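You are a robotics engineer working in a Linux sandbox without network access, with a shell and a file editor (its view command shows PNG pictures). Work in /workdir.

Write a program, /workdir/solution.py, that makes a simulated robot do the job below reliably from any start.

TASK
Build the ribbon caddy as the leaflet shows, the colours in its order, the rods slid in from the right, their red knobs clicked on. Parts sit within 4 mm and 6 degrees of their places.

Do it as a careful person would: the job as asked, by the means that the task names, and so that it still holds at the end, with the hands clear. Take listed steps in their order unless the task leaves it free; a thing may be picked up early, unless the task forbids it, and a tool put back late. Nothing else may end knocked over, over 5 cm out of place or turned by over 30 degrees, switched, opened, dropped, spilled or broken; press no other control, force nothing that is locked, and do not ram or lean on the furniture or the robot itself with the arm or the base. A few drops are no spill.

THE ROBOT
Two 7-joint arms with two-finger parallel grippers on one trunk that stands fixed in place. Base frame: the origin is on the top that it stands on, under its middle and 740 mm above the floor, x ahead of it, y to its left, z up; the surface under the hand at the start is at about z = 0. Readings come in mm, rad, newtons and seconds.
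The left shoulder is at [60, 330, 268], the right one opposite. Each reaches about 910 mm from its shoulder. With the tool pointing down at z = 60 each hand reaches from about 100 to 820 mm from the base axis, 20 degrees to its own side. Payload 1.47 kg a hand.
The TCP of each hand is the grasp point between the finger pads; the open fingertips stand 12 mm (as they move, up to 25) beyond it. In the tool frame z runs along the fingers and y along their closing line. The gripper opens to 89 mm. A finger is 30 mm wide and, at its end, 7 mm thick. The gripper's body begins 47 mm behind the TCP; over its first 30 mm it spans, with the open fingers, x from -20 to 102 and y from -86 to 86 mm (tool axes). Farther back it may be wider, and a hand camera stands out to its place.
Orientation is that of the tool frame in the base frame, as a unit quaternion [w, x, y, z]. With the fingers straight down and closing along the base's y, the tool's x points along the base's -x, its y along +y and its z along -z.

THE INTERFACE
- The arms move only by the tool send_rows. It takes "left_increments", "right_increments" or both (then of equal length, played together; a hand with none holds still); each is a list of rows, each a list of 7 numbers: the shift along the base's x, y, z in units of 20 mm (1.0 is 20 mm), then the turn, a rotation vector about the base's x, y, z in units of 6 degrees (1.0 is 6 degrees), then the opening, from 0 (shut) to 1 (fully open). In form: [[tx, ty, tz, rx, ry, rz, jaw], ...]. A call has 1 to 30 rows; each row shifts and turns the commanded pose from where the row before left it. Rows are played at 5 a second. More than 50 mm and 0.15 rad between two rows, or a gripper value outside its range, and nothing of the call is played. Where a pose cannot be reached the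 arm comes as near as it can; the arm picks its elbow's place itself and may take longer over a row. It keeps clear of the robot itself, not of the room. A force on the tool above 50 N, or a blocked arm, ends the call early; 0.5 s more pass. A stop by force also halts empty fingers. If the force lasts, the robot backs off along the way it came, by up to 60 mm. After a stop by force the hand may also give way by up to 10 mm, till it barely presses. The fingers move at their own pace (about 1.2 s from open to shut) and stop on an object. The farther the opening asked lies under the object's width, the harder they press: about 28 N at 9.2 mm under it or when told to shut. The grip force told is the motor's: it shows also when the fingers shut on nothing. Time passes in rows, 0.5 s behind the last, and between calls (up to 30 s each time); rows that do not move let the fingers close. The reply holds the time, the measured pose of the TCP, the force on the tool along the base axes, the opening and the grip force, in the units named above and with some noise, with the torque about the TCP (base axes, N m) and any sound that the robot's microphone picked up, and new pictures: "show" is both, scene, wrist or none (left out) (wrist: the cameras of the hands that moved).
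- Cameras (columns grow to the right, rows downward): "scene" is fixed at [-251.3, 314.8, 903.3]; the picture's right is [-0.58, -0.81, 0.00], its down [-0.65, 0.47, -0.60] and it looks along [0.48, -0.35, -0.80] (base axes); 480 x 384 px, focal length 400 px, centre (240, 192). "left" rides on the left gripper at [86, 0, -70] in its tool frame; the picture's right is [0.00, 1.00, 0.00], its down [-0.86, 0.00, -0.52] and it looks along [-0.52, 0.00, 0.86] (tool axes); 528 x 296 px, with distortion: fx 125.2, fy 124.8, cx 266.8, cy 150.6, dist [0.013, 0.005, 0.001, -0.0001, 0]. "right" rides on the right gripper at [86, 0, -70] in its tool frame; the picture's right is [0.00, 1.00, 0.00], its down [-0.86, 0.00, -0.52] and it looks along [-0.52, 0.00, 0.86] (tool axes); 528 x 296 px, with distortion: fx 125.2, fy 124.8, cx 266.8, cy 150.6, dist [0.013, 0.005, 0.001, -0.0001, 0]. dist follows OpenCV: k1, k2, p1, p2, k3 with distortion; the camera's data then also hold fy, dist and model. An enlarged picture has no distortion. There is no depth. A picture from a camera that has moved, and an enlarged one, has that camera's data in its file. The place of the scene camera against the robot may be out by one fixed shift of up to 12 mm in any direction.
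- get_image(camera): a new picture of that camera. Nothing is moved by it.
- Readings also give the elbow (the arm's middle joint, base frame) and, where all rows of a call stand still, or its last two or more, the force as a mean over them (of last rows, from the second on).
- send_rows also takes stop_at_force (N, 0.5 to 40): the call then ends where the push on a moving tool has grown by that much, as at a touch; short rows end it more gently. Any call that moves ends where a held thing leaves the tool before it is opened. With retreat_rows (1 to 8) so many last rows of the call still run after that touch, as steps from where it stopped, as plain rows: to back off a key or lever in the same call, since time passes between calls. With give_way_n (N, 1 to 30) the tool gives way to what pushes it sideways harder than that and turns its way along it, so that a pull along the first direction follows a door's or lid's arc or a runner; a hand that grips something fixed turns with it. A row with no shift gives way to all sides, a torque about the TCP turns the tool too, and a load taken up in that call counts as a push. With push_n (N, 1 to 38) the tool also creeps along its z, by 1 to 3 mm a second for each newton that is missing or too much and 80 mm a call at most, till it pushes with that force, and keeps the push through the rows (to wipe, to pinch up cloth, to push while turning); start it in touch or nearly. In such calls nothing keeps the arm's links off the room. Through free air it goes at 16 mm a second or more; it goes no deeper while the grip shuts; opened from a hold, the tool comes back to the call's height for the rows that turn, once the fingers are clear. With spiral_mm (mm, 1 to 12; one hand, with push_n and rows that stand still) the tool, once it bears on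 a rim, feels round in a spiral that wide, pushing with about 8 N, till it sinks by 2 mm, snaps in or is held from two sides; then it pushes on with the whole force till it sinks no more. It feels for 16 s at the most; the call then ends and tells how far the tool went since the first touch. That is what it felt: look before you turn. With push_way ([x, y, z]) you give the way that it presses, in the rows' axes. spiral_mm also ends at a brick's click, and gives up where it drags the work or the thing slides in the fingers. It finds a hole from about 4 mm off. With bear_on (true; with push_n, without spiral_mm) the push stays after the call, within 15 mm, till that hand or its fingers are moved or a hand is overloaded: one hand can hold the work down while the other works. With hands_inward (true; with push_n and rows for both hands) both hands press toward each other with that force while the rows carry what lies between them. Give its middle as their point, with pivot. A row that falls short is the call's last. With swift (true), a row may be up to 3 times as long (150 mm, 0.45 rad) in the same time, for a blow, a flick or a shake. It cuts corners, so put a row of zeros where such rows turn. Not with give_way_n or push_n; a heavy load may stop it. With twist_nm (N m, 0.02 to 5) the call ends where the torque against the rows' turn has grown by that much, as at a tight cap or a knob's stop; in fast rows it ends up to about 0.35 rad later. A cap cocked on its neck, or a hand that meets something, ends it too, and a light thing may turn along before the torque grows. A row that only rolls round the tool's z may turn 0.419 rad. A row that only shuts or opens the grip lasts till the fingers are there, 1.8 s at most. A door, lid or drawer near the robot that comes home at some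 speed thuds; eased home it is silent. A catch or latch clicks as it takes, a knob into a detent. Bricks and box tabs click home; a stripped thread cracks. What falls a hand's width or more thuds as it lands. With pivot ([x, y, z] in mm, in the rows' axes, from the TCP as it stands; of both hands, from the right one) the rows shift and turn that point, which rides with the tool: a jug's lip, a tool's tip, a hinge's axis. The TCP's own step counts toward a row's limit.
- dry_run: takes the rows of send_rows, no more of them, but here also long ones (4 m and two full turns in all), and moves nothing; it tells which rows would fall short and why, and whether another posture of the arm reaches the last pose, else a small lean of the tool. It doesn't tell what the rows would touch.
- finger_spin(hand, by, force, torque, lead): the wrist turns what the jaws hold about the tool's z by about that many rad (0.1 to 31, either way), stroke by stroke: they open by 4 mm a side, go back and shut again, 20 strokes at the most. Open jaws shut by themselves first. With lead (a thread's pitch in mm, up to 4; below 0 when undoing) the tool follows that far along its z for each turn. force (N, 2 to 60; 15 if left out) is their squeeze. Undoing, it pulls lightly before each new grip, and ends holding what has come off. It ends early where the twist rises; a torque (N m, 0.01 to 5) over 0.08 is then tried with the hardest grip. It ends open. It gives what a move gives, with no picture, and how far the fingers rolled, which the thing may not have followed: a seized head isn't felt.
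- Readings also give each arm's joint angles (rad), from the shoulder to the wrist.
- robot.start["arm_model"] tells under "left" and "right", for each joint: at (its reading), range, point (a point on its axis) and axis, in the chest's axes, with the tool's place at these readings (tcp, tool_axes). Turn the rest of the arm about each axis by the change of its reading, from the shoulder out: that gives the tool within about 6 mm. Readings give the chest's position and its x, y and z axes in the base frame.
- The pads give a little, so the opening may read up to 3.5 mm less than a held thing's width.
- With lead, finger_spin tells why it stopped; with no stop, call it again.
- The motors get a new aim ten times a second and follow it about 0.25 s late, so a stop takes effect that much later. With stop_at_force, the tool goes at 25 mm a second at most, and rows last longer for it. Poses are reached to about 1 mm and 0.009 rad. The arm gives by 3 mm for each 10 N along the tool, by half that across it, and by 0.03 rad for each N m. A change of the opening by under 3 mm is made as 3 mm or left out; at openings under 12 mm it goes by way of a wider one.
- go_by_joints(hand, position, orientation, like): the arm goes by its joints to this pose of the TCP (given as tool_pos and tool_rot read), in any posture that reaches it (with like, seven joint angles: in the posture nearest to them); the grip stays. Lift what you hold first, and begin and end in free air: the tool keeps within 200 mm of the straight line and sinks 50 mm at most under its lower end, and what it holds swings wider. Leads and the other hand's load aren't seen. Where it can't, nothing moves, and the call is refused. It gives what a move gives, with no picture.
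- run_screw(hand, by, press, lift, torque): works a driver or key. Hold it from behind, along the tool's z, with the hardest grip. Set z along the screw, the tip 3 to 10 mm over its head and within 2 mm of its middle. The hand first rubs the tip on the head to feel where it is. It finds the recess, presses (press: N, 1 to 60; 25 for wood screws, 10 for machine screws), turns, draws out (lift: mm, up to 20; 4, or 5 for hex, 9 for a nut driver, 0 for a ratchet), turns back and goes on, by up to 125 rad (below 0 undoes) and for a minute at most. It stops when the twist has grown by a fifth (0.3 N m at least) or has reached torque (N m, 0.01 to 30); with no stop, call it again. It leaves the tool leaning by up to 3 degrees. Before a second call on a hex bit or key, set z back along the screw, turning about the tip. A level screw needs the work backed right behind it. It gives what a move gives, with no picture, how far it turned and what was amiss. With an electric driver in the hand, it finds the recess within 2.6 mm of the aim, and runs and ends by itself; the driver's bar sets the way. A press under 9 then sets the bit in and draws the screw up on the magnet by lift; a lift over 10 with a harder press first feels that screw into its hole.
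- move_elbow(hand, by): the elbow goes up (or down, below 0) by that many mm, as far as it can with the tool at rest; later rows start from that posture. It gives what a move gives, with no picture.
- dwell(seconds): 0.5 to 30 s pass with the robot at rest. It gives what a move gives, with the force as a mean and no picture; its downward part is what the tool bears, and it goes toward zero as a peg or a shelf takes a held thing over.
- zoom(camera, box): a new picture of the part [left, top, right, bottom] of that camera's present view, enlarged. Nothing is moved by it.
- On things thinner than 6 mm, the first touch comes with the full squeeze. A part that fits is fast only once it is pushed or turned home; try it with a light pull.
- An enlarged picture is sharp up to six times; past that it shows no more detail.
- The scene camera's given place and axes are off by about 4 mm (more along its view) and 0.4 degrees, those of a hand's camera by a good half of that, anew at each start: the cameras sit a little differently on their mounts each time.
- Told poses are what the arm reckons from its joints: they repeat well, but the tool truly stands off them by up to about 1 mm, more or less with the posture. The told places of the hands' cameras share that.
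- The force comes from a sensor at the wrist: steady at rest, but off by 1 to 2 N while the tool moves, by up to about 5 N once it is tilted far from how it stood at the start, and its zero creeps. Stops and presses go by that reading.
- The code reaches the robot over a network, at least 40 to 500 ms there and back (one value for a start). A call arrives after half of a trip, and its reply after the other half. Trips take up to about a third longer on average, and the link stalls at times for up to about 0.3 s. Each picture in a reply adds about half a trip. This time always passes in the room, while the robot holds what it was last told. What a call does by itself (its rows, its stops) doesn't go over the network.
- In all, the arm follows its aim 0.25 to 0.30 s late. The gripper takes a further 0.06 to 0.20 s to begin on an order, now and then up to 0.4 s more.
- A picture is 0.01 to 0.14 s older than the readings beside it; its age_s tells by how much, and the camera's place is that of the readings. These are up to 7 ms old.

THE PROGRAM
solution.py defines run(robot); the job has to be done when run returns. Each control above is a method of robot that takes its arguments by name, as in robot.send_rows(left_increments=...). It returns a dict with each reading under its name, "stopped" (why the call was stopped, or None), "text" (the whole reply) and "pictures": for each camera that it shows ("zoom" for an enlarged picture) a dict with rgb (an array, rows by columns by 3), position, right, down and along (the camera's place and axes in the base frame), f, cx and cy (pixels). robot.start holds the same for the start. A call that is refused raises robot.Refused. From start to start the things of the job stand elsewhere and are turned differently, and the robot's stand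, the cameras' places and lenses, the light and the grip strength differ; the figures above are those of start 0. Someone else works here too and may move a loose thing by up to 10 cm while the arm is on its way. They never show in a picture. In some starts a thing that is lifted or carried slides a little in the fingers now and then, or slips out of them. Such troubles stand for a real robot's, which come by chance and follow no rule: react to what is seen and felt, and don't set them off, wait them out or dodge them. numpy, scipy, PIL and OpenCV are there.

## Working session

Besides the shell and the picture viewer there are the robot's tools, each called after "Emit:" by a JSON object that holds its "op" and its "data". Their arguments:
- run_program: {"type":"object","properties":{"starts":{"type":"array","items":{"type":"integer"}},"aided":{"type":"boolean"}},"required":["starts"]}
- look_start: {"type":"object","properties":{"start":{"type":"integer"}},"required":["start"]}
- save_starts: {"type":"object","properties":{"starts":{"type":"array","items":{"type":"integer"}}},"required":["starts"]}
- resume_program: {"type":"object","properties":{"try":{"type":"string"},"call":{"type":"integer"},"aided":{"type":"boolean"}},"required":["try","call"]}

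Start 0 reads:
time_s: 0.0
left_tool_pos: [384.6, 73.7, 350.3]
left_tool_rot: [0.0, 0.0, 1.0, 0.0]
left_contact_force: [0.0, 0.0, 0.0]
left_moment: [0.0, 0.0, 0.0]
left_width: 88.9
left_grasp_force: 0.0
left_joint angles: [0.696, -0.218, -0.024, 1.922, -0.005, 1.438, -2.468]
left_elbow: [52.0, 339.3, 565.2]
right_tool_pos: [448.2, -399.5, 280.1]
right_tool_rot: [0.0, -0.001, 1.0, 0.001]
right_contact_force: [0.0, 0.0, 0.0]
right_moment: [0.0, 0.0, 0.0]
right_width: 88.9
right_grasp_force: 0.0
right_joint angles: [-1.119, -0.428, 0.799, 2.169, 0.316, 1.293, 2.683]
right_elbow: [55.0, -233.9, 549.9]
chest position: [-0.2, -0.0, 268.0]
chest axes: [[1.0, 0.0, 0.0], [0.0, 1.0, 0.0], [0.0, 0.0, 1.0]]
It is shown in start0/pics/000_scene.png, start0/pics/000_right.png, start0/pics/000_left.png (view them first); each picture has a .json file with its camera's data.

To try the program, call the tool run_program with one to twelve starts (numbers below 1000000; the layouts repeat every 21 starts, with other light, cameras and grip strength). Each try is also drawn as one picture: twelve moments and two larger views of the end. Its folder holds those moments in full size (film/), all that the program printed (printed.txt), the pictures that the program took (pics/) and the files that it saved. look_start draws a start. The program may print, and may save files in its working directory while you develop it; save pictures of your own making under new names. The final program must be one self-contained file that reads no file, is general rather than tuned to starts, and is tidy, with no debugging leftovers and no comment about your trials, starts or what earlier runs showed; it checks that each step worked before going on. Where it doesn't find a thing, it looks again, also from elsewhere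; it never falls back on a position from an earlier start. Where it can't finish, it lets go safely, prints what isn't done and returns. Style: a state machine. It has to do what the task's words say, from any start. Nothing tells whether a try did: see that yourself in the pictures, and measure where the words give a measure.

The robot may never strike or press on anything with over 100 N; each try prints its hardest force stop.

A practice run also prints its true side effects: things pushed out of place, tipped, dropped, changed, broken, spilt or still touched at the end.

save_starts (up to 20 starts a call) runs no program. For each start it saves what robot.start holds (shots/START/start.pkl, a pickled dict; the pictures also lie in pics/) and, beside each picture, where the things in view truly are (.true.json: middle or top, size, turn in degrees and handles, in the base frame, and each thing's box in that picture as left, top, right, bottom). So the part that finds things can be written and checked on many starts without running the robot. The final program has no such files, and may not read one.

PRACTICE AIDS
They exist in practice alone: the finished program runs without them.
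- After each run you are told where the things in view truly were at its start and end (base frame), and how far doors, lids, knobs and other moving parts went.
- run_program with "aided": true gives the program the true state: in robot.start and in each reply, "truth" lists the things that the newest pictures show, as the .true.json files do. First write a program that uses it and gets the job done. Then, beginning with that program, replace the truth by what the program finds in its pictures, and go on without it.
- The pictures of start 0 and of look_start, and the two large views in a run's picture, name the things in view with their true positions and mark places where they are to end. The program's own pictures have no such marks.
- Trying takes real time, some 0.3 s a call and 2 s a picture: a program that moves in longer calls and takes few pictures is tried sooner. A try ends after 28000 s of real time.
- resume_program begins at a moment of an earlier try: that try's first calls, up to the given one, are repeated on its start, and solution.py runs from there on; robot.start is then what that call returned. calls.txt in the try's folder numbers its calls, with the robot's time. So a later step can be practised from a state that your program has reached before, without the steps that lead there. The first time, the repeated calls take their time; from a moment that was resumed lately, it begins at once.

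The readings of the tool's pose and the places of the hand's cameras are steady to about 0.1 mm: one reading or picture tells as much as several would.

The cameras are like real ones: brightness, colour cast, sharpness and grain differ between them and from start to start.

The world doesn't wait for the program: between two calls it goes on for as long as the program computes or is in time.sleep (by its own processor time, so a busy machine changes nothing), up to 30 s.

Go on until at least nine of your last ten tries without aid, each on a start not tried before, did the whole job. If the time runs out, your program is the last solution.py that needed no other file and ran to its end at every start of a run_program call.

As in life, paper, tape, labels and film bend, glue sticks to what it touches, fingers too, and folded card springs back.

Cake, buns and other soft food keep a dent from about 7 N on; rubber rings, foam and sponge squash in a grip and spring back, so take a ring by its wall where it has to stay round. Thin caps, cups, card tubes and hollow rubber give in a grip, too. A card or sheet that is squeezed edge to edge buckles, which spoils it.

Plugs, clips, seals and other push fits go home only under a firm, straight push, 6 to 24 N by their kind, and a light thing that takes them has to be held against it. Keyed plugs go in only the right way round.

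```bash
cd /workdir; ls -laR . | head -50; cat start0/pics/*.json; nproc; free -g; python3 -V
```

```text
.:
total 16
drwxr-xr-x  4 agent agent 4096 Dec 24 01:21 .
drwxr-xr-x 22 root  root  4096 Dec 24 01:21 ..
drwxr-xr-x  2 agent agent 4096 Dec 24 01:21 pics
drwxr-xr-x  3 agent agent 4096 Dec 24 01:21 start0

./pics:
total 8
drwxr-xr-x 2 agent agent 4096 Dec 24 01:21 .
drwxr-xr-x 4 agent agent 4096 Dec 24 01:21 ..

./start0:
total 12
drwxr-xr-x 3 agent agent 4096 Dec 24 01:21 .
drwxr-xr-x 4 agent agent 4096 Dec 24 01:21 ..
drwxr-xr-x 2 agent agent 4096 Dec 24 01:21 pics

./start0/pics:
total 820
drwxr-xr-x 2 agent agent   4096 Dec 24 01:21 .
drwxr-xr-x 3 agent agent   4096 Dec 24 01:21 ..
-rw-r--r-- 1 agent agent    266 Jan  1  1970 000_left.json
-rw-r--r-- 1 agent agent 243057 Jan  1  1970 000_left.png
-rw-r--r-- 1 agent agent    267 Jan  1  1970 000_right.json
-rw-r--r-- 1 agent agent 244213 Jan  1  1970 000_right.png
-rw-r--r-- 1 agent agent    196 Jan  1  1970 000_scene.json
-rw-r--r-- 1 agent agent 326971 Jan  1  1970 000_scene.png
{"position": [299.2, 73.8, 421.3], "right": [0.0001, 1.0, 0.0002], "down": [0.8561, -0.0002, 0.5168], "along": [0.5168, 0.0002, -0.8561], "f": 125.2, "cx": 266.8, "cy": 150.6, "fy": 124.8, "dist": [0.013, 0.005, 0.001, -0.0001, 0], "model": "radial", "age_s": 0.029}{"position": [362.6, -399.9, 351.0], "right": [-0.002, 1.0, 0.0019], "down": [0.8558, 0.0007, 0.5174], "along": [0.5174, 0.0026, -0.8558], "f": 125.2, "cx": 266.8, "cy": 150.6, "fy": 124.8, "dist": [0.013, 0.005, 0.001, -0.0001, 0], "model": "radial", "age_s": 0.046}{"position": [-251.3, 314.8, 903.3], "right": [-0.5823, -0.813, 0.0], "down": [-0.6533, 0.4679, -0.5952], "along": [0.4839, -0.3466, -0.8036], "f": 400.5, "cx": 240.0, "cy": 192.0, "age_s": 0.037}2
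               total        used        free      shared  buff/cache   available
Mem:               3           0           3           0           0           3
Swap:              0           0           0
Python 3.13.15
```

View /workdir/start0/pics/000_scene.png

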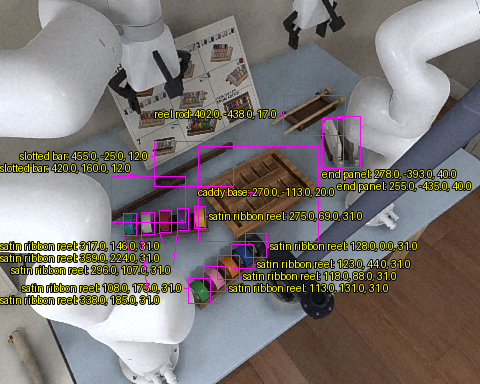

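View /workdir/start0/pics/000_right.png

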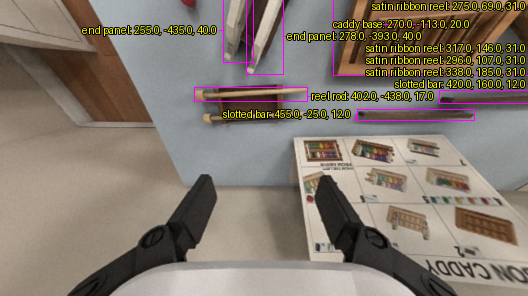

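View /workdir/start0/pics/000_left.png

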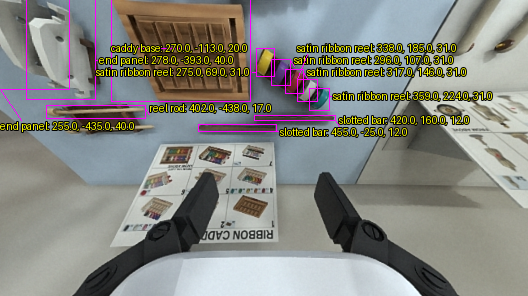

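Emit:
{"op": "save_starts", "data": {"starts": [0,1,2,3,4,5,6,7,8,9,10,11,12,13,14,15,16,17,18,19]}}

```text
shots/0: start.pkl, pics/000_scene.true.json, pics/000_right.true.json, pics/000_left.true.json
shots/1: start.pkl, pics/000_scene.true.json, pics/000_right.true.json, pics/000_left.true.json
shots/2: start.pkl, pics/000_scene.true.json, pics/000_right.true.json, pics/000_left.true.json
shots/3: start.pkl, pics/000_scene.true.json, pics/000_right.true.json, pics/000_left.true.json
shots/4: start.pkl, pics/000_scene.true.json, pics/000_right.true.json, pics/000_left.true.json
shots/5: start.pkl, pics/000_scene.true.json, pics/000_right.true.json, pics/000_left.true.json
shots/6: start.pkl, pics/000_scene.true.json, pics/000_right.true.json, pics/000_left.true.json
shots/7: start.pkl, pics/000_scene.true.json, pics/000_right.true.json, pics/000_left.true.json
shots/8: start.pkl, pics/000_scene.true.json, pics/000_right.true.json, pics/000_left.true.json
shots/9: start.pkl, pics/000_scene.true.json, pics/000_right.true.json, pics/000_left.true.json
shots/10: start.pkl, pics/000_scene.true.json, pics/000_right.true.json, pics/000_left.true.json
shots/11: start.pkl, pics/000_scene.true.json, pics/000_right.true.json, pics/000_left.true.json
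shots/12: start.pkl, pics/000_scene.true.json, pics/000_right.true.json, pics/000_left.true.json
shots/13: start.pkl, pics/000_scene.true.json, pics/000_right.true.json, pics/000_left.true.json
shots/14: start.pkl, pics/000_scene.true.json, pics/000_right.true.json, pics/000_left.true.json
shots/15: start.pkl, pics/000_scene.true.json, pics/000_right.true.json, pics/000_left.true.json
shots/16: start.pkl, pics/000_scene.true.json, pics/000_right.true.json, pics/000_left.true.json
shots/17: start.pkl, pics/000_scene.true.json, pics/000_right.true.json, pics/000_left.true.json
shots/18: start.pkl, pics/000_scene.true.json, pics/000_right.true.json, pics/000_left.true.json
shots/19: start.pkl, pics/000_scene.true.json, pics/000_right.true.json, pics/000_left.true.json
```

```bash
cd /workdir; ls shots shots/0 shots/0/pics; cat shots/0/pics/*scene*.true.json; pip list 2>/dev/null
```

```text
shots:
0
1
10
11
12
13
14
15
16
17
18
19
2
3
4
5
6
7
8
9

shots/0:
pics
start.pkl

shots/0/pics:
000_left.json
000_left.png
000_left.true.json
000_right.json
000_right.png
000_right.true.json
000_scene.json
000_scene.png
000_scene.true.json
{"time_s": 0.0, "things": [{"name": "caddy base", "centre": [270.0, -113.0, 20.0], "size": [266.0, 190.0, 40.0], "yaw": -90.0, "tilt": 0, "foot_top_z": [0.0, 40.0], "box": [198, 146, 318, 241]}, {"name": "end panel", "centre": [278.0, -393.0, 40.0], "size": [188.0, 12.0, 68.0], "yaw": -28.0, "tilt": 0, "foot_top_z": [6.0, 74.0], "box": [322, 118, 343, 168]}, {"name": "slotted bar", "centre": [420.0, 160.0, 12.0], "size": [256.0, 10.0, 24.0], "yaw": -90.0, "tilt": 0, "foot_top_z": [0.0, 24.0], "box": [111, 176, 185, 222]}, {"name": "end panel", "centre": [255.0, -435.0, 40.0], "size": [188.0, 12.0, 68.0], "yaw": -28.0, "tilt": 0, "foot_top_z": [6.0,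 74.0], "box": [337, 116, 360, 167]}, {"name": "slotted bar", "centre": [455.0, -25.0, 12.0], "size": [256.0, 10.0, 24.0], "yaw": 89.0, "tilt": 0, "foot_top_z": [0.0, 24.0], "box": [154, 141, 233, 186]}, {"name": "satin ribbon reel", "centre": [317.0, 146.0, 31.0], "size": [54.0, 54.0, 22.0], "yaw": 152.0, "tilt": 90, "foot_top_z": [4.0, 58.0], "box": [159, 210, 171, 232]}, {"name": "satin ribbon reel", "centre": [118.0, 88.0, 31.0], "size": [54.0, 54.0, 22.0], "yaw": -174.0, "tilt": 90, "foot_top_z": [4.0, 58.0], "box": [217, 255, 239, 279]}, {"name": "satin ribbon reel", "centre": [275.0, 69.0, 31.0], "size": [54.0, 54.0, 22.0], "yaw": 152.0, "tilt": 90, "foot_top_z": [4.0, 58.0], "box": [194, 206, 205, 228]}, {"name": "satin ribbon reel", "centre": [108.0, 175.0, 31.0], "size": [54.0, 54.0, 22.0], "yaw": -174.0, "tilt": 90, "foot_top_z": [4.0, 58.0], "box": [188, 278, 210, 303]}, {"name": "satin ribbon reel", "centre": [359.0, 224.0, 31.0], "size": [54.0, 54.0, 22.0], "yaw": 152.0, "tilt": 90, "foot_top_z": [4.0, 58.0], "box": [123, 213, 136, 235]}, {"name": "satin ribbon reel", "centre": [123.0, 44.0, 31.0], "size": [54.0, 54.0, 22.0], "yaw": -174.0, "tilt": 90, "foot_top_z": [4.0, 58.0], "box": [231, 244, 253, 268]}, {"name": "satin ribbon reel", "centre": [296.0, 107.0, 31.0], "size": [54.0, 54.0, 22.0], "yaw": 152.0, "tilt": 90, "foot_top_z": [4.0, 58.0], "box": [177, 208, 188, 230]}, {"name": "satin ribbon reel", "centre": [113.0, 131.0, 31.0], "size": [54.0, 54.0, 22.0], "yaw": -174.0, "tilt": 90, "foot_top_z": [4.0, 58.0], "box": [203, 266, 225, 291]}, {"name": "satin ribbon reel", "centre": [338.0, 185.0, 31.0], "size": [54.0, 54.0, 22.0], "yaw": 152.0, "tilt": 90, "foot_top_z": [4.0, 58.0], "box": [141, 212, 154, 234]}, {"name": "satin ribbon reel", "centre":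 [128.0, 0.0, 31.0], "size": [54.0, 54.0, 22.0], "yaw": -174.0, "tilt": 90, "foot_top_z": [4.0, 58.0], "box": [245, 233, 266, 257]}, {"name": "reel rod", "centre": [402.0, -438.0, 17.0], "size": [24.0, 24.0, 265.0], "yaw": -177.0, "tilt": 90, "foot_top_z": [4.0, 30.0], "box": [283, 95, 345, 135]}]}
```

```bash
cd /workdir; python3 -c "
import pickle
s=pickle.load(open('shots/0/start.pkl','rb'))
for k,v in s.items():
    if k=='pictures':
        for c,p in v.items():
            print(c,{a:(b if a!='rgb' else b.shape) for a,b in p.items()})
    else: print(k,v)
import numpy, scipy, cv2, PIL
print(numpy.__version__, scipy.__version__, cv2.__version__, PIL.__version__)
"
python3 -c "import matplotlib" ; python3 -c "import mujoco"; python3 -c "import numba"; which gcc g++ cc; python3 -c "help('modules')" 2>/dev/null | tail -80
```

```text
stopped None
text time_s: 0.0
left_tool_pos: [384.6, 73.7, 350.3]
left_tool_rot: [0.0, 0.0, 1.0, 0.0]
left_contact_force: [0.0, 0.0, 0.0]
left_moment: [0.0, 0.0, 0.0]
left_width: 88.9
left_grasp_force: 0.0
left_joint angles: [0.696, -0.218, -0.024, 1.922, -0.005, 1.438, -2.468]
left_elbow: [52.0, 339.3, 565.2]
right_tool_pos: [448.2, -399.5, 280.1]
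right_tool_rot: [0.0, -0.001, 1.0, 0.001]
right_contact_force: [0.0, 0.0, 0.0]
right_moment: [0.0, 0.0, 0.0]
right_width: 88.9
right_grasp_force: 0.0
right_joint angles: [-1.119, -0.428, 0.799, 2.169, 0.316, 1.293, 2.683]
right_elbow: [55.0, -233.9, 549.9]
chest position: [-0.2, -0.0, 268.0]
chest axes: [[1.0, 0.0, 0.0], [0.0, 1.0, 0.0], [0.0, 0.0, 1.0]]
time_s 0.0
left_tool_pos [384.6, 73.7, 350.3]
left_tool_rot [0.0, 0.0, 1.0, 0.0]
left_contact_force [0.0, 0.0, 0.0]
left_moment [0.0, 0.0, 0.0]
left_width 88.9
left_grasp_force 0.0
left_joint angles [0.696, -0.218, -0.024, 1.922, -0.005, 1.438, -2.468]
left_elbow [52.0, 339.3, 565.2]
right_tool_pos [448.2, -399.5, 280.1]
right_tool_rot [0.0, -0.001, 1.0, 0.001]
right_contact_force [0.0, 0.0, 0.0]
right_moment [0.0, 0.0, 0.0]
right_width 88.9
right_grasp_force 0.0
right_joint angles [-1.119, -0.428, 0.799, 2.169, 0.316, 1.293, 2.683]
right_elbow [55.0, -233.9, 549.9]
chest position [-0.2, -0.0, 268.0]
chest axes [[1.0, 0.0, 0.0], [0.0, 1.0, 0.0], [0.0, 0.0, 1.0]]
scene {'position': array([-251.3,  314.8,  903.3]), 'right': array([-0.5823, -0.813 ,  0.    ]), 'down': array([-0.6533,  0.4679, -0.5952]), 'along': array([ 0.4839, -0.3466, -0.8036]), 'f': 400.5, 'cx': 240.0, 'cy': 192.0, 'age_s': 0.037, 'rgb': (384, 480, 3)}
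right {'position': array([ 362.6, -399.9,  351. ]), 'right': array([-0.002 ,  1.    ,  0.0019]), 'down': array([8.558e-01, 7.000e-04, 5.174e-01]), 'along': array([ 0.5174,  0.0026, -0.8558]), 'f': 125.2, 'cx': 266.8, 'cy': 150.6, 'fy': 124.8, 'dist': array([ 0.013 ,  0.005 ,  0.001 , -0.0001,  0.    ]), 'model': 'radial', 'age_s': 0.046, 'rgb': (296, 528, 3)}
left {'position': array([299.2,  73.8, 421.3]), 'right': array([1.e-04, 1.e+00, 2.e-04]), 'down': array([ 8.561e-01, -2.000e-04,  5.168e-01]), 'along': array([ 5.168e-01,  2.000e-04, -8.561e-01]), 'f': 125.2, 'cx': 266.8, 'cy': 150.6, 'fy': 124.8, 'dist': array([ 0.013 ,  0.005 ,  0.001 , -0.0001,  0.    ]), 'model': 'radial', 'age_s': 0.029, 'rgb': (296, 528, 3)}
arm_model {'left': {'at': [0.69604, -0.21799, -0.02426, 1.92091, -0.00559, 1.43885, -2.46824], 'range': [[-3.05433, 3.05433], [-2.02458, 2.05949], [-3.05433, 3.05433], [-0.05236, 3.15905], [-3.05433, 3.05433], [-1.65806, 3.10669], [-3.05433, 3.05433]], 'point': [[60.0, 330.0, 0.0], [60.0, 330.0, 0.0], [11.4, 370.6, 286.1], [51.5, 338.7, 297.5], [325.2, 121.1, 329.1], [325.2, 121.1, 329.1], [384.7, 73.7, 232.1]], 'axis': [[0.0, 0.0, -1.0], [0.6412, 0.7674, 0.0], [0.1659, -0.1387, -0.9763], [0.6228, 0.7824, -0.0053], [-0.7751, 0.6179, 0.1319], [0.6234, 0.7819, 0.0003], [0.0001, -0.0004, 1.0]], 'slides': [False, False, False, False, False, False, False], 'tcp': [384.6, 73.8, 82.3], 'tool_axes': [[-1.0, -0.0002, 0.0001], [-0.0002, 1.0, 0.0004], [-0.0001, 0.0004, -1.0]]}, 'right': {'at': [-1.11841, -0.42691, 0.79866, 2.16927, 0.31573, 1.29381, 2.68309], 'range': [[-3.05433, 3.05433], [-2.02458, 2.05949], [-3.05433, 3.05433], [-0.05236, 3.15905], [-3.05433, 3.05433], [-1.65806, 3.10669], [-3.05433, 3.05433]], 'point': [[60.0, -330.0, 0.0], [60.0, -330.0, 0.0], [7.0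, -220.9, 266.7], [55.4, -234.4, 281.9], [379.8, -366.7, 258.9], [379.8, -366.7, 258.9], [448.1, -400.0, 161.9]], 'axis': [[0.0, 0.0, 1.0], [0.8994, 0.4372, 0.0], [-0.181, 0.3724, 0.9103], [0.3424, 0.8915, -0.2966], [0.8637, -0.4229, -0.2741], [0.4403, 0.8978, 0.0022], [0.0003, 0.0023, -1.0]], 'slides': [False, False, False, False, False, False, False], 'tcp': [448.2, -399.6, 12.1], 'tool_axes': [[-1.0, -0.0025, -0.0003], [-0.0025, 1.0, 0.0023], [0.0003, 0.0023, -1.0]]}}
2.3.5 1.16.1 4.12.0 12.3.0
__future__          _string             fileinput           resource
__hello__           _strptime           fnmatch             rlcompleter
__phello__          _struct             fractions           robot_link
_abc                _suggestions        fsspec              runpy
_aix_support        _symtable           ftplib              sched
_android_support    _sysconfig          functools           scipy
_apple_support      _sysconfigdata__linux_x86_64-linux-gnu gc                  secrets
_ast                _testbuffer         genericpath         select
_asyncio            _testcapi           getopt              selectors
_bisect             _testclinic         getpass             shelve
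_blake2             _testclinic_limited gettext             shlex
_bz2                _testexternalinspection glfw                shutil
_codecs             _testimportmultiple glob                signal
_codecs_cn          _testinternalcapi   graphlib            site
_codecs_hk          _testlimitedcapi    grp                 smtplib
_codecs_iso2022     _testmultiphase     gzip                socket
_codecs_jp          _testsinglephase    hashlib             socketserver
_codecs_kr          _thread             heapq               sqlite3
_codecs_tw          _threading_local    hmac                sre_compile
_collections        _tokenize           html                sre_constants
_collections_abc    _tracemalloc        http                sre_parse
_colorize           _typing             idlelib             ssl
_compat_pickle      _uuid               imaplib             stat
_compression        _warnings           importlib           statistics
_contextvars        _weakref            importlib_resources string
_csv                _weakrefset         inspect             stringprep
_ctypes             _xxtestfuzz         io                  struct
_ctypes_test        _zoneinfo           ipaddress           subprocess
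_curses             abc                 itertools           symtable
_curses_panel       absl                json                sys
_datetime           antigravity         keyword             sysconfig
_dbm                argparse            linecache           syslog
_decimal            array               locale              tabnanny
_elementtree        ast                 logging             tarfile
_functools          asyncio             lzma                tempfile
_gdbm               atexit              mailbox             termios
_hashlib            base64              marshal             test
_heapq              bdb                 math                textwrap
_imp                binascii            mimetypes           this
_interpchannels     bisect              mmap                threading
_interpqueues       builtins            modulefinder        time
_interpreters       bz2                 mujoco              timeit
_io                 cProfile            multiprocessing     tkinter
_ios_support        calendar            netrc               token
_json               cmath               ntpath              tokenize
_locale             cmd                 nturl2path          tomllib
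_lsprof             code                numbers             trace
_lzma               codecs              numpy               traceback
_markupbase         codeop              opcode              tracemalloc
_md5                collections         operator            tty
_multibytecodec     colorsys            optparse            turtle
_multiprocessing    compileall          os                  turtledemo
_opcode             concurrent          pathlib             types
_opcode_metadata    configparser        pdb                 typing
_operator           contextlib          pickle              typing_extensions
_osx_support        contextvars         pickletools         unicodedata
_pickle             copy                pkgutil             unittest
_posixshmem         copyreg             platform            urllib
_posixsubprocess    csv                 plistlib            uuid
_py_abc             ctypes              poplib              venv
_pydatetime         curses              posix               warnings
_pydecimal          cv2                 posixpath           wave
_pyio               dataclasses         pprint              weakref
_pylong             datetime            profile             webbrowser
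_pyrepl             dbm                 pstats              wsgiref
_queue              decimal             pty                 xml
_random             difflib             pwd                 xmlrpc
_sha1               dis                 py_compile          xxlimited
_sha2               doctest             pyclbr              xxlimited_35
_sha3               email               pydoc               xxsubtype
_signal             encodings           pydoc_data          zipapp
_sitebuiltins       ensurepip           pyexpat             zipfile
_socket             enum                queue               zipimport
_sqlite3            errno               quopri              zipp
_sre                etils               random              zlib
_ssl                faulthandler        re                  zoneinfo

Enter any module name to get more help.  Or, type "modules spam" to search
for modules whose name or summary contain the string "spam".
Traceback (most recent call last):
  File "<string>", line 1, in <module>
    import matplotlib
ModuleNotFoundError: No module named 'matplotlib'
Traceback (most recent call last):
  File "<string>", line 1, in <module>
    import numba
ModuleNotFoundError: No module named 'numba'
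which: no gcc in (/usr/local/sbin:/usr/local/bin:/usr/sbin:/usr/bin:/sbin:/bin)
which: no g++ in (/usr/local/sbin:/usr/local/bin:/usr/sbin:/usr/bin:/sbin:/bin)
which: no cc in (/usr/local/sbin:/usr/local/bin:/usr/sbin:/usr/bin:/sbin:/bin)
```

```bash
cd /workdir; python3 -c "
from PIL import Image
for k in range(2):
  W=Image.new('RGB',(480*4,384*3))
  for i in range(12):
    s=k*12+i
    if s<20: W.paste(Image.open(f'shots/{s}/pics/000_scene.png'),(480*(i%4),384*(i//4)))
  W.save(f'/tmp/m{k}.png')
"
python3 -c "
import json
for s in range(20):
    seen={}
    for c in ['scene','left','right']:
        for t in json.load(open(f'shots/{s}/pics/000_{c}.true.json'))['things']:
            seen[(t['name'],tuple(t['centre']))]=t
    print(s)
    for k in sorted(seen):
        t=seen[k]
        if s<3 or 'reel' not in t['name'] or 'rod' in t['name']:
          if s<6: print('  ',t['name'],t['centre'],t['size'],t['yaw'],t['tilt'],{a:b for a,b in t.items() if a not in ('name','centre','size','yaw','tilt','box','foot_top_z')})
"
```

```text
0
   caddy base [270.0, -113.0, 20.0] [266.0, 190.0, 40.0] -90.0 0 {}
   end panel [255.0, -435.0, 40.0] [188.0, 12.0, 68.0] -28.0 0 {}
   end panel [278.0, -393.0, 40.0] [188.0, 12.0, 68.0] -28.0 0 {}
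   reel rod [402.0, -438.0, 17.0] [24.0, 24.0, 265.0] -177.0 90 {}
   satin ribbon reel [108.0, 175.0, 31.0] [54.0, 54.0, 22.0] -174.0 90 {}
   satin ribbon reel [113.0, 131.0, 31.0] [54.0, 54.0, 22.0] -174.0 90 {}
   satin ribbon reel [118.0, 88.0, 31.0] [54.0, 54.0, 22.0] -174.0 90 {}
   satin ribbon reel [123.0, 44.0, 31.0] [54.0, 54.0, 22.0] -174.0 90 {}
   satin ribbon reel [128.0, 0.0, 31.0] [54.0, 54.0, 22.0] -174.0 90 {}
   satin ribbon reel [275.0, 69.0, 31.0] [54.0, 54.0, 22.0] 152.0 90 {}
   satin ribbon reel [296.0, 107.0, 31.0] [54.0, 54.0, 22.0] 152.0 90 {}
   satin ribbon reel [317.0, 146.0, 31.0] [54.0, 54.0, 22.0] 152.0 90 {}
   satin ribbon reel [338.0, 185.0, 31.0] [54.0, 54.0, 22.0] 152.0 90 {}
   satin ribbon reel [359.0, 224.0, 31.0] [54.0, 54.0, 22.0] 152.0 90 {}
   slotted bar [420.0, 160.0, 12.0] [256.0, 10.0, 24.0] -90.0 0 {}
   slotted bar [455.0, -25.0, 12.0] [256.0, 10.0, 24.0] 89.0 0 {}
1
   caddy base [213.0, 31.0, 20.0] [266.0, 190.0, 40.0] -2.0 0 {}
   end panel [192.0, -198.0, 40.0] [188.0, 12.0, 68.0] 28.0 0 {}
   end panel [215.0, -240.0, 40.0] [188.0, 12.0, 68.0] 28.0 0 {}
   reel rod [392.0, -334.0, 17.0] [24.0, 24.0, 265.0] 175.0 90 {}
   satin ribbon reel [160.0, 172.0, 31.0] [54.0, 54.0, 22.0] 174.0 90 {}
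   satin ribbon reel [164.0, 215.0, 31.0] [54.0, 54.0, 22.0] 174.0 90 {}
   satin ribbon reel [169.0, 259.0, 31.0] [54.0, 54.0, 22.0] 174.0 90 {}
   satin ribbon reel [174.0, 303.0, 31.0] [54.0, 54.0, 22.0] 174.0 90 {}
   satin ribbon reel [178.0, 347.0, 31.0] [54.0, 54.0, 22.0] 174.0 90 {}
   satin ribbon reel [298.0, 224.0, 31.0] [54.0, 54.0, 22.0] 177.0 90 {}
   satin ribbon reel [301.0, 268.0, 31.0] [54.0, 54.0, 22.0] 177.0 90 {}
   satin ribbon reel [303.0, 312.0, 31.0] [54.0, 54.0, 22.0] 177.0 90 {}
   satin ribbon reel [305.0, 356.0, 31.0] [54.0, 54.0, 22.0] 177.0 90 {}
   satin ribbon reel [308.0, 400.0, 31.0] [54.0, 54.0, 22.0] 177.0 90 {}
   slotted bar [386.0, 345.0, 12.0] [256.0, 10.0, 24.0] 78.0 0 {}
   slotted bar [465.0, 261.0, 12.0] [256.0, 10.0, 24.0] 80.0 0 {}
2
   caddy base [226.0, 125.0, 20.0] [266.0, 190.0, 40.0] -173.0 0 {}
   end panel [273.0, -38.0, 40.0] [188.0, 12.0, 68.0] 15.0 0 {}
   end panel [285.0, -84.0, 40.0] [188.0, 12.0, 68.0] 15.0 0 {}
   reel rod [413.0, -68.0, 17.0] [24.0, 24.0, 265.0] -177.0 90 {}
   satin ribbon reel [190.0, 558.0, 31.0] [54.0, 54.0, 22.0] -177.0 90 {}
   satin ribbon reel [192.0, 514.0, 31.0] [54.0, 54.0, 22.0] -177.0 90 {}
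   satin ribbon reel [194.0, 470.0, 31.0] [54.0, 54.0, 22.0] -177.0 90 {}
   satin ribbon reel [196.0, 426.0, 31.0] [54.0, 54.0, 22.0] -177.0 90 {}
   satin ribbon reel [199.0, 382.0, 31.0] [54.0, 54.0, 22.0] -177.0 90 {}
   satin ribbon reel [305.0, 580.0, 31.0] [54.0, 54.0, 22.0] -177.0 90 {}
   satin ribbon reel [307.0, 536.0, 31.0] [54.0, 54.0, 22.0] -177.0 90 {}
   satin ribbon reel [309.0, 492.0, 31.0] [54.0, 54.0, 22.0] -177.0 90 {}
   satin ribbon reel [311.0, 448.0, 31.0] [54.0, 54.0, 22.0] -177.0 90 {}
   satin ribbon reel [313.0, 404.0, 31.0] [54.0, 54.0, 22.0] -177.0 90 {}
   slotted bar [383.0, 461.0, 12.0] [256.0, 10.0, 24.0] -87.0 0 {}
   slotted bar [502.0, 552.0, 12.0] [256.0, 10.0, 24.0] -87.0 0 {}
3
   caddy base [192.0, 129.0, 20.0] [266.0, 190.0, 40.0] -179.0 0 {}
   end panel [150.0, -57.0, 40.0] [188.0, 12.0, 68.0] 17.0 0 {}
   end panel [164.0, -103.0, 40.0] [188.0, 12.0, 68.0] 17.0 0 {}
   reel rod [394.0, -121.0, 17.0] [24.0, 24.0, 265.0] -167.0 90 {}
   slotted bar [403.0, 300.0, 12.0] [256.0, 10.0, 24.0] -86.0 0 {}
   slotted bar [453.0, 369.0, 12.0] [256.0, 10.0, 24.0] -84.0 0 {}
4
   caddy base [252.0, -131.0, 20.0] [266.0, 190.0, 40.0] 89.0 0 {}
   end panel [243.0, -422.0, 40.0] [188.0, 12.0, 68.0] -20.0 0 {}
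   end panel [260.0, -377.0, 40.0] [188.0, 12.0, 68.0] -20.0 0 {}
   reel rod [411.0, -345.0, 17.0] [24.0, 24.0, 265.0] 176.0 90 {}
   slotted bar [421.0, 198.0, 12.0] [256.0, 10.0, 24.0] -94.0 0 {}
   slotted bar [476.0, 133.0, 12.0] [256.0, 10.0, 24.0] -82.0 0 {}
5
   caddy base [251.0, 76.0, 20.0] [266.0, 190.0, 40.0] 109.0 0 {}
   end panel [215.0, -158.0, 40.0] [188.0, 12.0, 68.0] 10.0 0 {}
   end panel [223.0, -206.0, 40.0] [188.0, 12.0, 68.0] 10.0 0 {}
   reel rod [463.0, -188.0, 17.0] [24.0, 24.0, 265.0] -167.0 90 {}
   slotted bar [441.0, 339.0, 12.0] [256.0, 10.0, 24.0] -91.0 0 {}
   slotted bar [470.0, 360.0, 12.0] [256.0, 10.0, 24.0] -90.0 0 {}
6
7
8
9
10
11
12
13
14
15
16
17
18
19
```

View /tmp/m0.png

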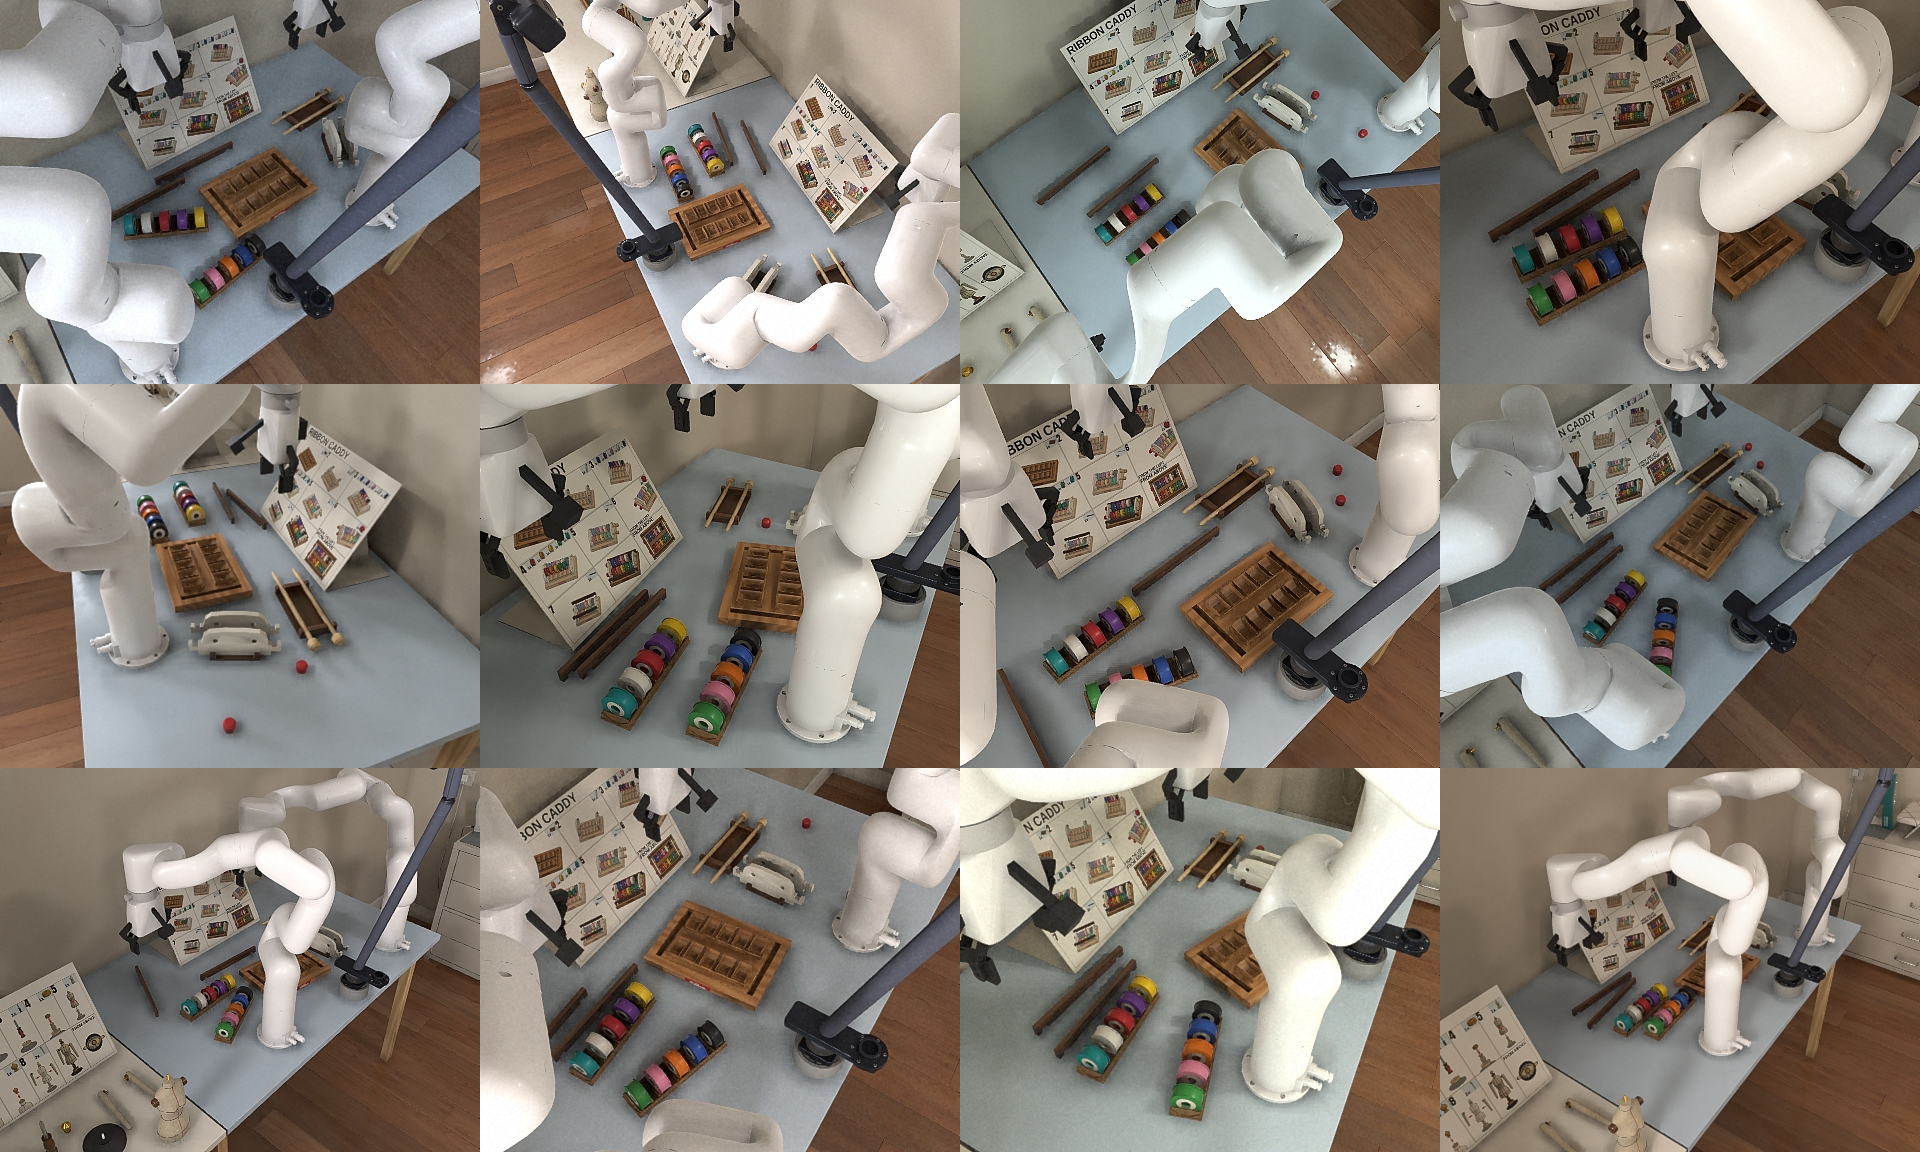

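```bash
cd /workdir; cat > solution.py <<'E'
import numpy as np
def run(robot):
    r=robot.zoom(camera='scene',box=[90,0,290,160]); print(r['text'], {k:(v if k!='rgb' else v.shape) for k,v in r['pictures']['zoom'].items()})
    r=robot.zoom(camera='scene',box=[230,30,370,180])
    r=robot.zoom(camera='scene',box=[270,60,370,140])
    r=robot.zoom(camera='scene',box=[250,25,350,105])
    r=robot.zoom(camera='scene',box=[60,130,220,260])
    for c in ('left','right'):
        r=robot.get_image(camera=c); print(r['text'])
        r=robot.zoom(camera=c,box=[0,0,528,296]); print(r['text'], {k:(v if k!='rgb' else v.shape) for k,v in r['pictures']['zoom'].items()})
    print(r.keys(), r.get('truth'))
E
```

```text
(no output)
```

Emit:
{"op": "run_program", "data": {"starts": [2], "aided": true}}

```text
start 2: the program ran to its end; ended at 2 s after 9 calls; force stops 0; side effects: none; picture: runs/002_start2/film.png
truly, at the start (base frame, mm): caddy base middle [226.0, 125.0, 20.0], turned -173.0 degrees; end panel middle [273.0, -38.0, 40.0], turned 15.0 degrees; slotted bar middle [502.0, 552.0, 12.0], turned -87.0 degrees; end panel middle [285.0, -84.0, 40.0], turned 15.0 degrees; slotted bar middle [383.0, 461.0, 12.0], turned -87.0 degrees; satin ribbon reel middle [309.0, 492.0, 31.0], turned -177.0 degrees; satin ribbon reel middle [194.0, 470.0, 31.0], turned -177.0 degrees; satin ribbon reel middle [313.0, 404.0, 31.0], turned -177.0 degrees; satin ribbon reel middle [190.0, 558.0, 31.0], turned -177.0 degrees; satin ribbon reel middle [305.0, 580.0, 31.0], turned -177.0 degrees; satin ribbon reel middle [196.0, 426.0, 31.0], turned -177.0 degrees; satin ribbon reel middle [311.0, 448.0, 31.0], turned -177.0 degrees; satin ribbon reel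 middle [192.0, 514.0, 31.0], turned -177.0 degrees; satin ribbon reel middle [307.0, 536.0, 31.0], turned -177.0 degrees; satin ribbon reel middle [199.0, 382.0, 31.0], turned -177.0 degrees; reel rod middle [413.0, -68.0, 17.0], turned -177.0 degrees
truly, at the end (base frame, mm): caddy base middle [226.0, 125.0, 20.0], turned -173.0 degrees; end panel middle [273.0, -38.0, 40.0], turned 15.0 degrees; slotted bar middle [502.0, 552.0, 12.0], turned -87.0 degrees; end panel middle [285.0, -84.0, 40.0], turned 15.0 degrees; slotted bar middle [383.0, 461.0, 12.0], turned -87.0 degrees; satin ribbon reel middle [309.0, 492.0, 31.0], turned -177.0 degrees; satin ribbon reel middle [194.0, 470.0, 31.0], turned -177.0 degrees; satin ribbon reel middle [313.0, 404.0, 31.0], turned -177.0 degrees; satin ribbon reel middle [190.0, 558.0, 31.0], turned -177.0 degrees; satin ribbon reel middle [305.0, 580.0, 31.0], turned -177.0 degrees; satin ribbon reel middle [196.0, 426.0, 31.0], turned -177.0 degrees; satin ribbon reel middle [311.0, 448.0, 31.0], turned -177.0 degrees; satin ribbon reel middle [192.0, 514.0, 31.0], turned -177.0 degrees; satin ribbon reel middle [307.0, 536.0, 31.0], turned -177.0 degrees; satin ribbon reel middle [199.0, 382.0, 31.0], turned -177.0 degrees; reel rod middle [413.0, -68.0, 17.0], turned -177.0 degrees
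1]), 'along': array([ 0.5187,  0.0016, -0.8549]), 'f': 128.2, 'cx': 265.8, 'cy': 150.9, 'age_s': 0.031, 'rgb': (296, 528, 3)}
dict_keys(['stopped', 'text', '1.02 times; it has an f, cx and cy of its own', 'truth', 'pictures']) [{'name': 'caddy base', 'centre': [226.0, 125.0, 20.0], 'size': [266.0, 190.0, 40.0], 'yaw': -173.0, 'tilt': 0, 'foot_top_z': [0.0, 40.0]}, {'name': 'end panel', 'centre': [273.0, -38.0, 40.0], 'size': [188.0, 12.0, 68.0], 'yaw': 15.0, 'tilt': 0, 'foot_top_z': [6.0, 74.0]}, {'name': 'slotted bar', 'centre': [502.0, 552.0, 12.0], 'size': [256.0, 10.0, 24.0], 'yaw': -87.0, 'tilt': 0, 'foot_top_z': [0.0, 24.0]}, {'name': 'end panel', 'centre': [285.0, -84.0, 40.0], 'size': [188.0, 12.0, 68.0], 'yaw': 15.0, 'tilt': 0, 'foot_top_z': [6.0, 74.0]}, {'name': 'slotted bar', 'centre': [383.0, 461.0, 12.0], 'size': [256.0, 10.0, 24.0], 'yaw': -87.0, 'tilt': 0, 'foot_top_z': [0.0, 24.0]}, {'name': 'satin ribbon reel', 'centre': [309.0, 492.0, 31.0], 'size': [54.0, 54.0, 22.0], 'yaw': -177.0, 'tilt': 90, 'foot_top_z': [4.0, 58.0]}, {'name': 'satin ribbon reel', 'centre': [194.0, 470.0, 31.0], 'size': [54.0, 54.0, 22.0], 'yaw': -177.0, 'tilt': 90, 'foot_top_z': [4.0, 58.0]}, {'name': 'satin ribbon reel', 'centre': [313.0, 404.0, 31.0], 'size': [54.0, 54.0, 22.0], 'yaw': -177.0, 'tilt': 90, 'foot_top_z': [4.0, 58.0]}, {'name': 'satin ribbon reel', 'centre': [190.0, 558.0, 31.0], 'size': [54.0, 54.0, 22.0], 'yaw': -177.0, 'tilt': 90, 'foot_top_z': [4.0, 58.0]}, {'name': 'satin ribbon reel', 'centre': [305.0, 580.0, 31.0], 'size': [54.0, 54.0, 22.0], 'yaw': -177.0, 'tilt': 90, 'foot_top_z': [4.0, 58.0]}, {'name': 'satin ribbon reel', 'centre': [196.0, 426.0, 31.0], 'size': [54.0, 54.0, 22.0], 'yaw': -177.0, 'tilt': 90, 'foot_top_z': [4.0, 58.0]}, {'name': 'satin ribbon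 reel', 'centre': [311.0, 448.0, 31.0], 'size': [54.0, 54.0, 22.0], 'yaw': -177.0, 'tilt': 90, 'foot_top_z': [4.0, 58.0]}, {'name': 'satin ribbon reel', 'centre': [192.0, 514.0, 31.0], 'size': [54.0, 54.0, 22.0], 'yaw': -177.0, 'tilt': 90, 'foot_top_z': [4.0, 58.0]}, {'name': 'satin ribbon reel', 'centre': [307.0, 536.0, 31.0], 'size': [54.0, 54.0, 22.0], 'yaw': -177.0, 'tilt': 90, 'foot_top_z': [4.0, 58.0]}, {'name': 'satin ribbon reel', 'centre': [199.0, 382.0, 31.0], 'size': [54.0, 54.0, 22.0], 'yaw': -177.0, 'tilt': 90, 'foot_top_z': [4.0, 58.0]}, {'name': 'reel rod', 'centre': [413.0, -68.0, 17.0], 'size': [24.0, 24.0, 265.0], 'yaw': -177.0, 'tilt': 90, 'foot_top_z': [4.0, 30.0]}]
```

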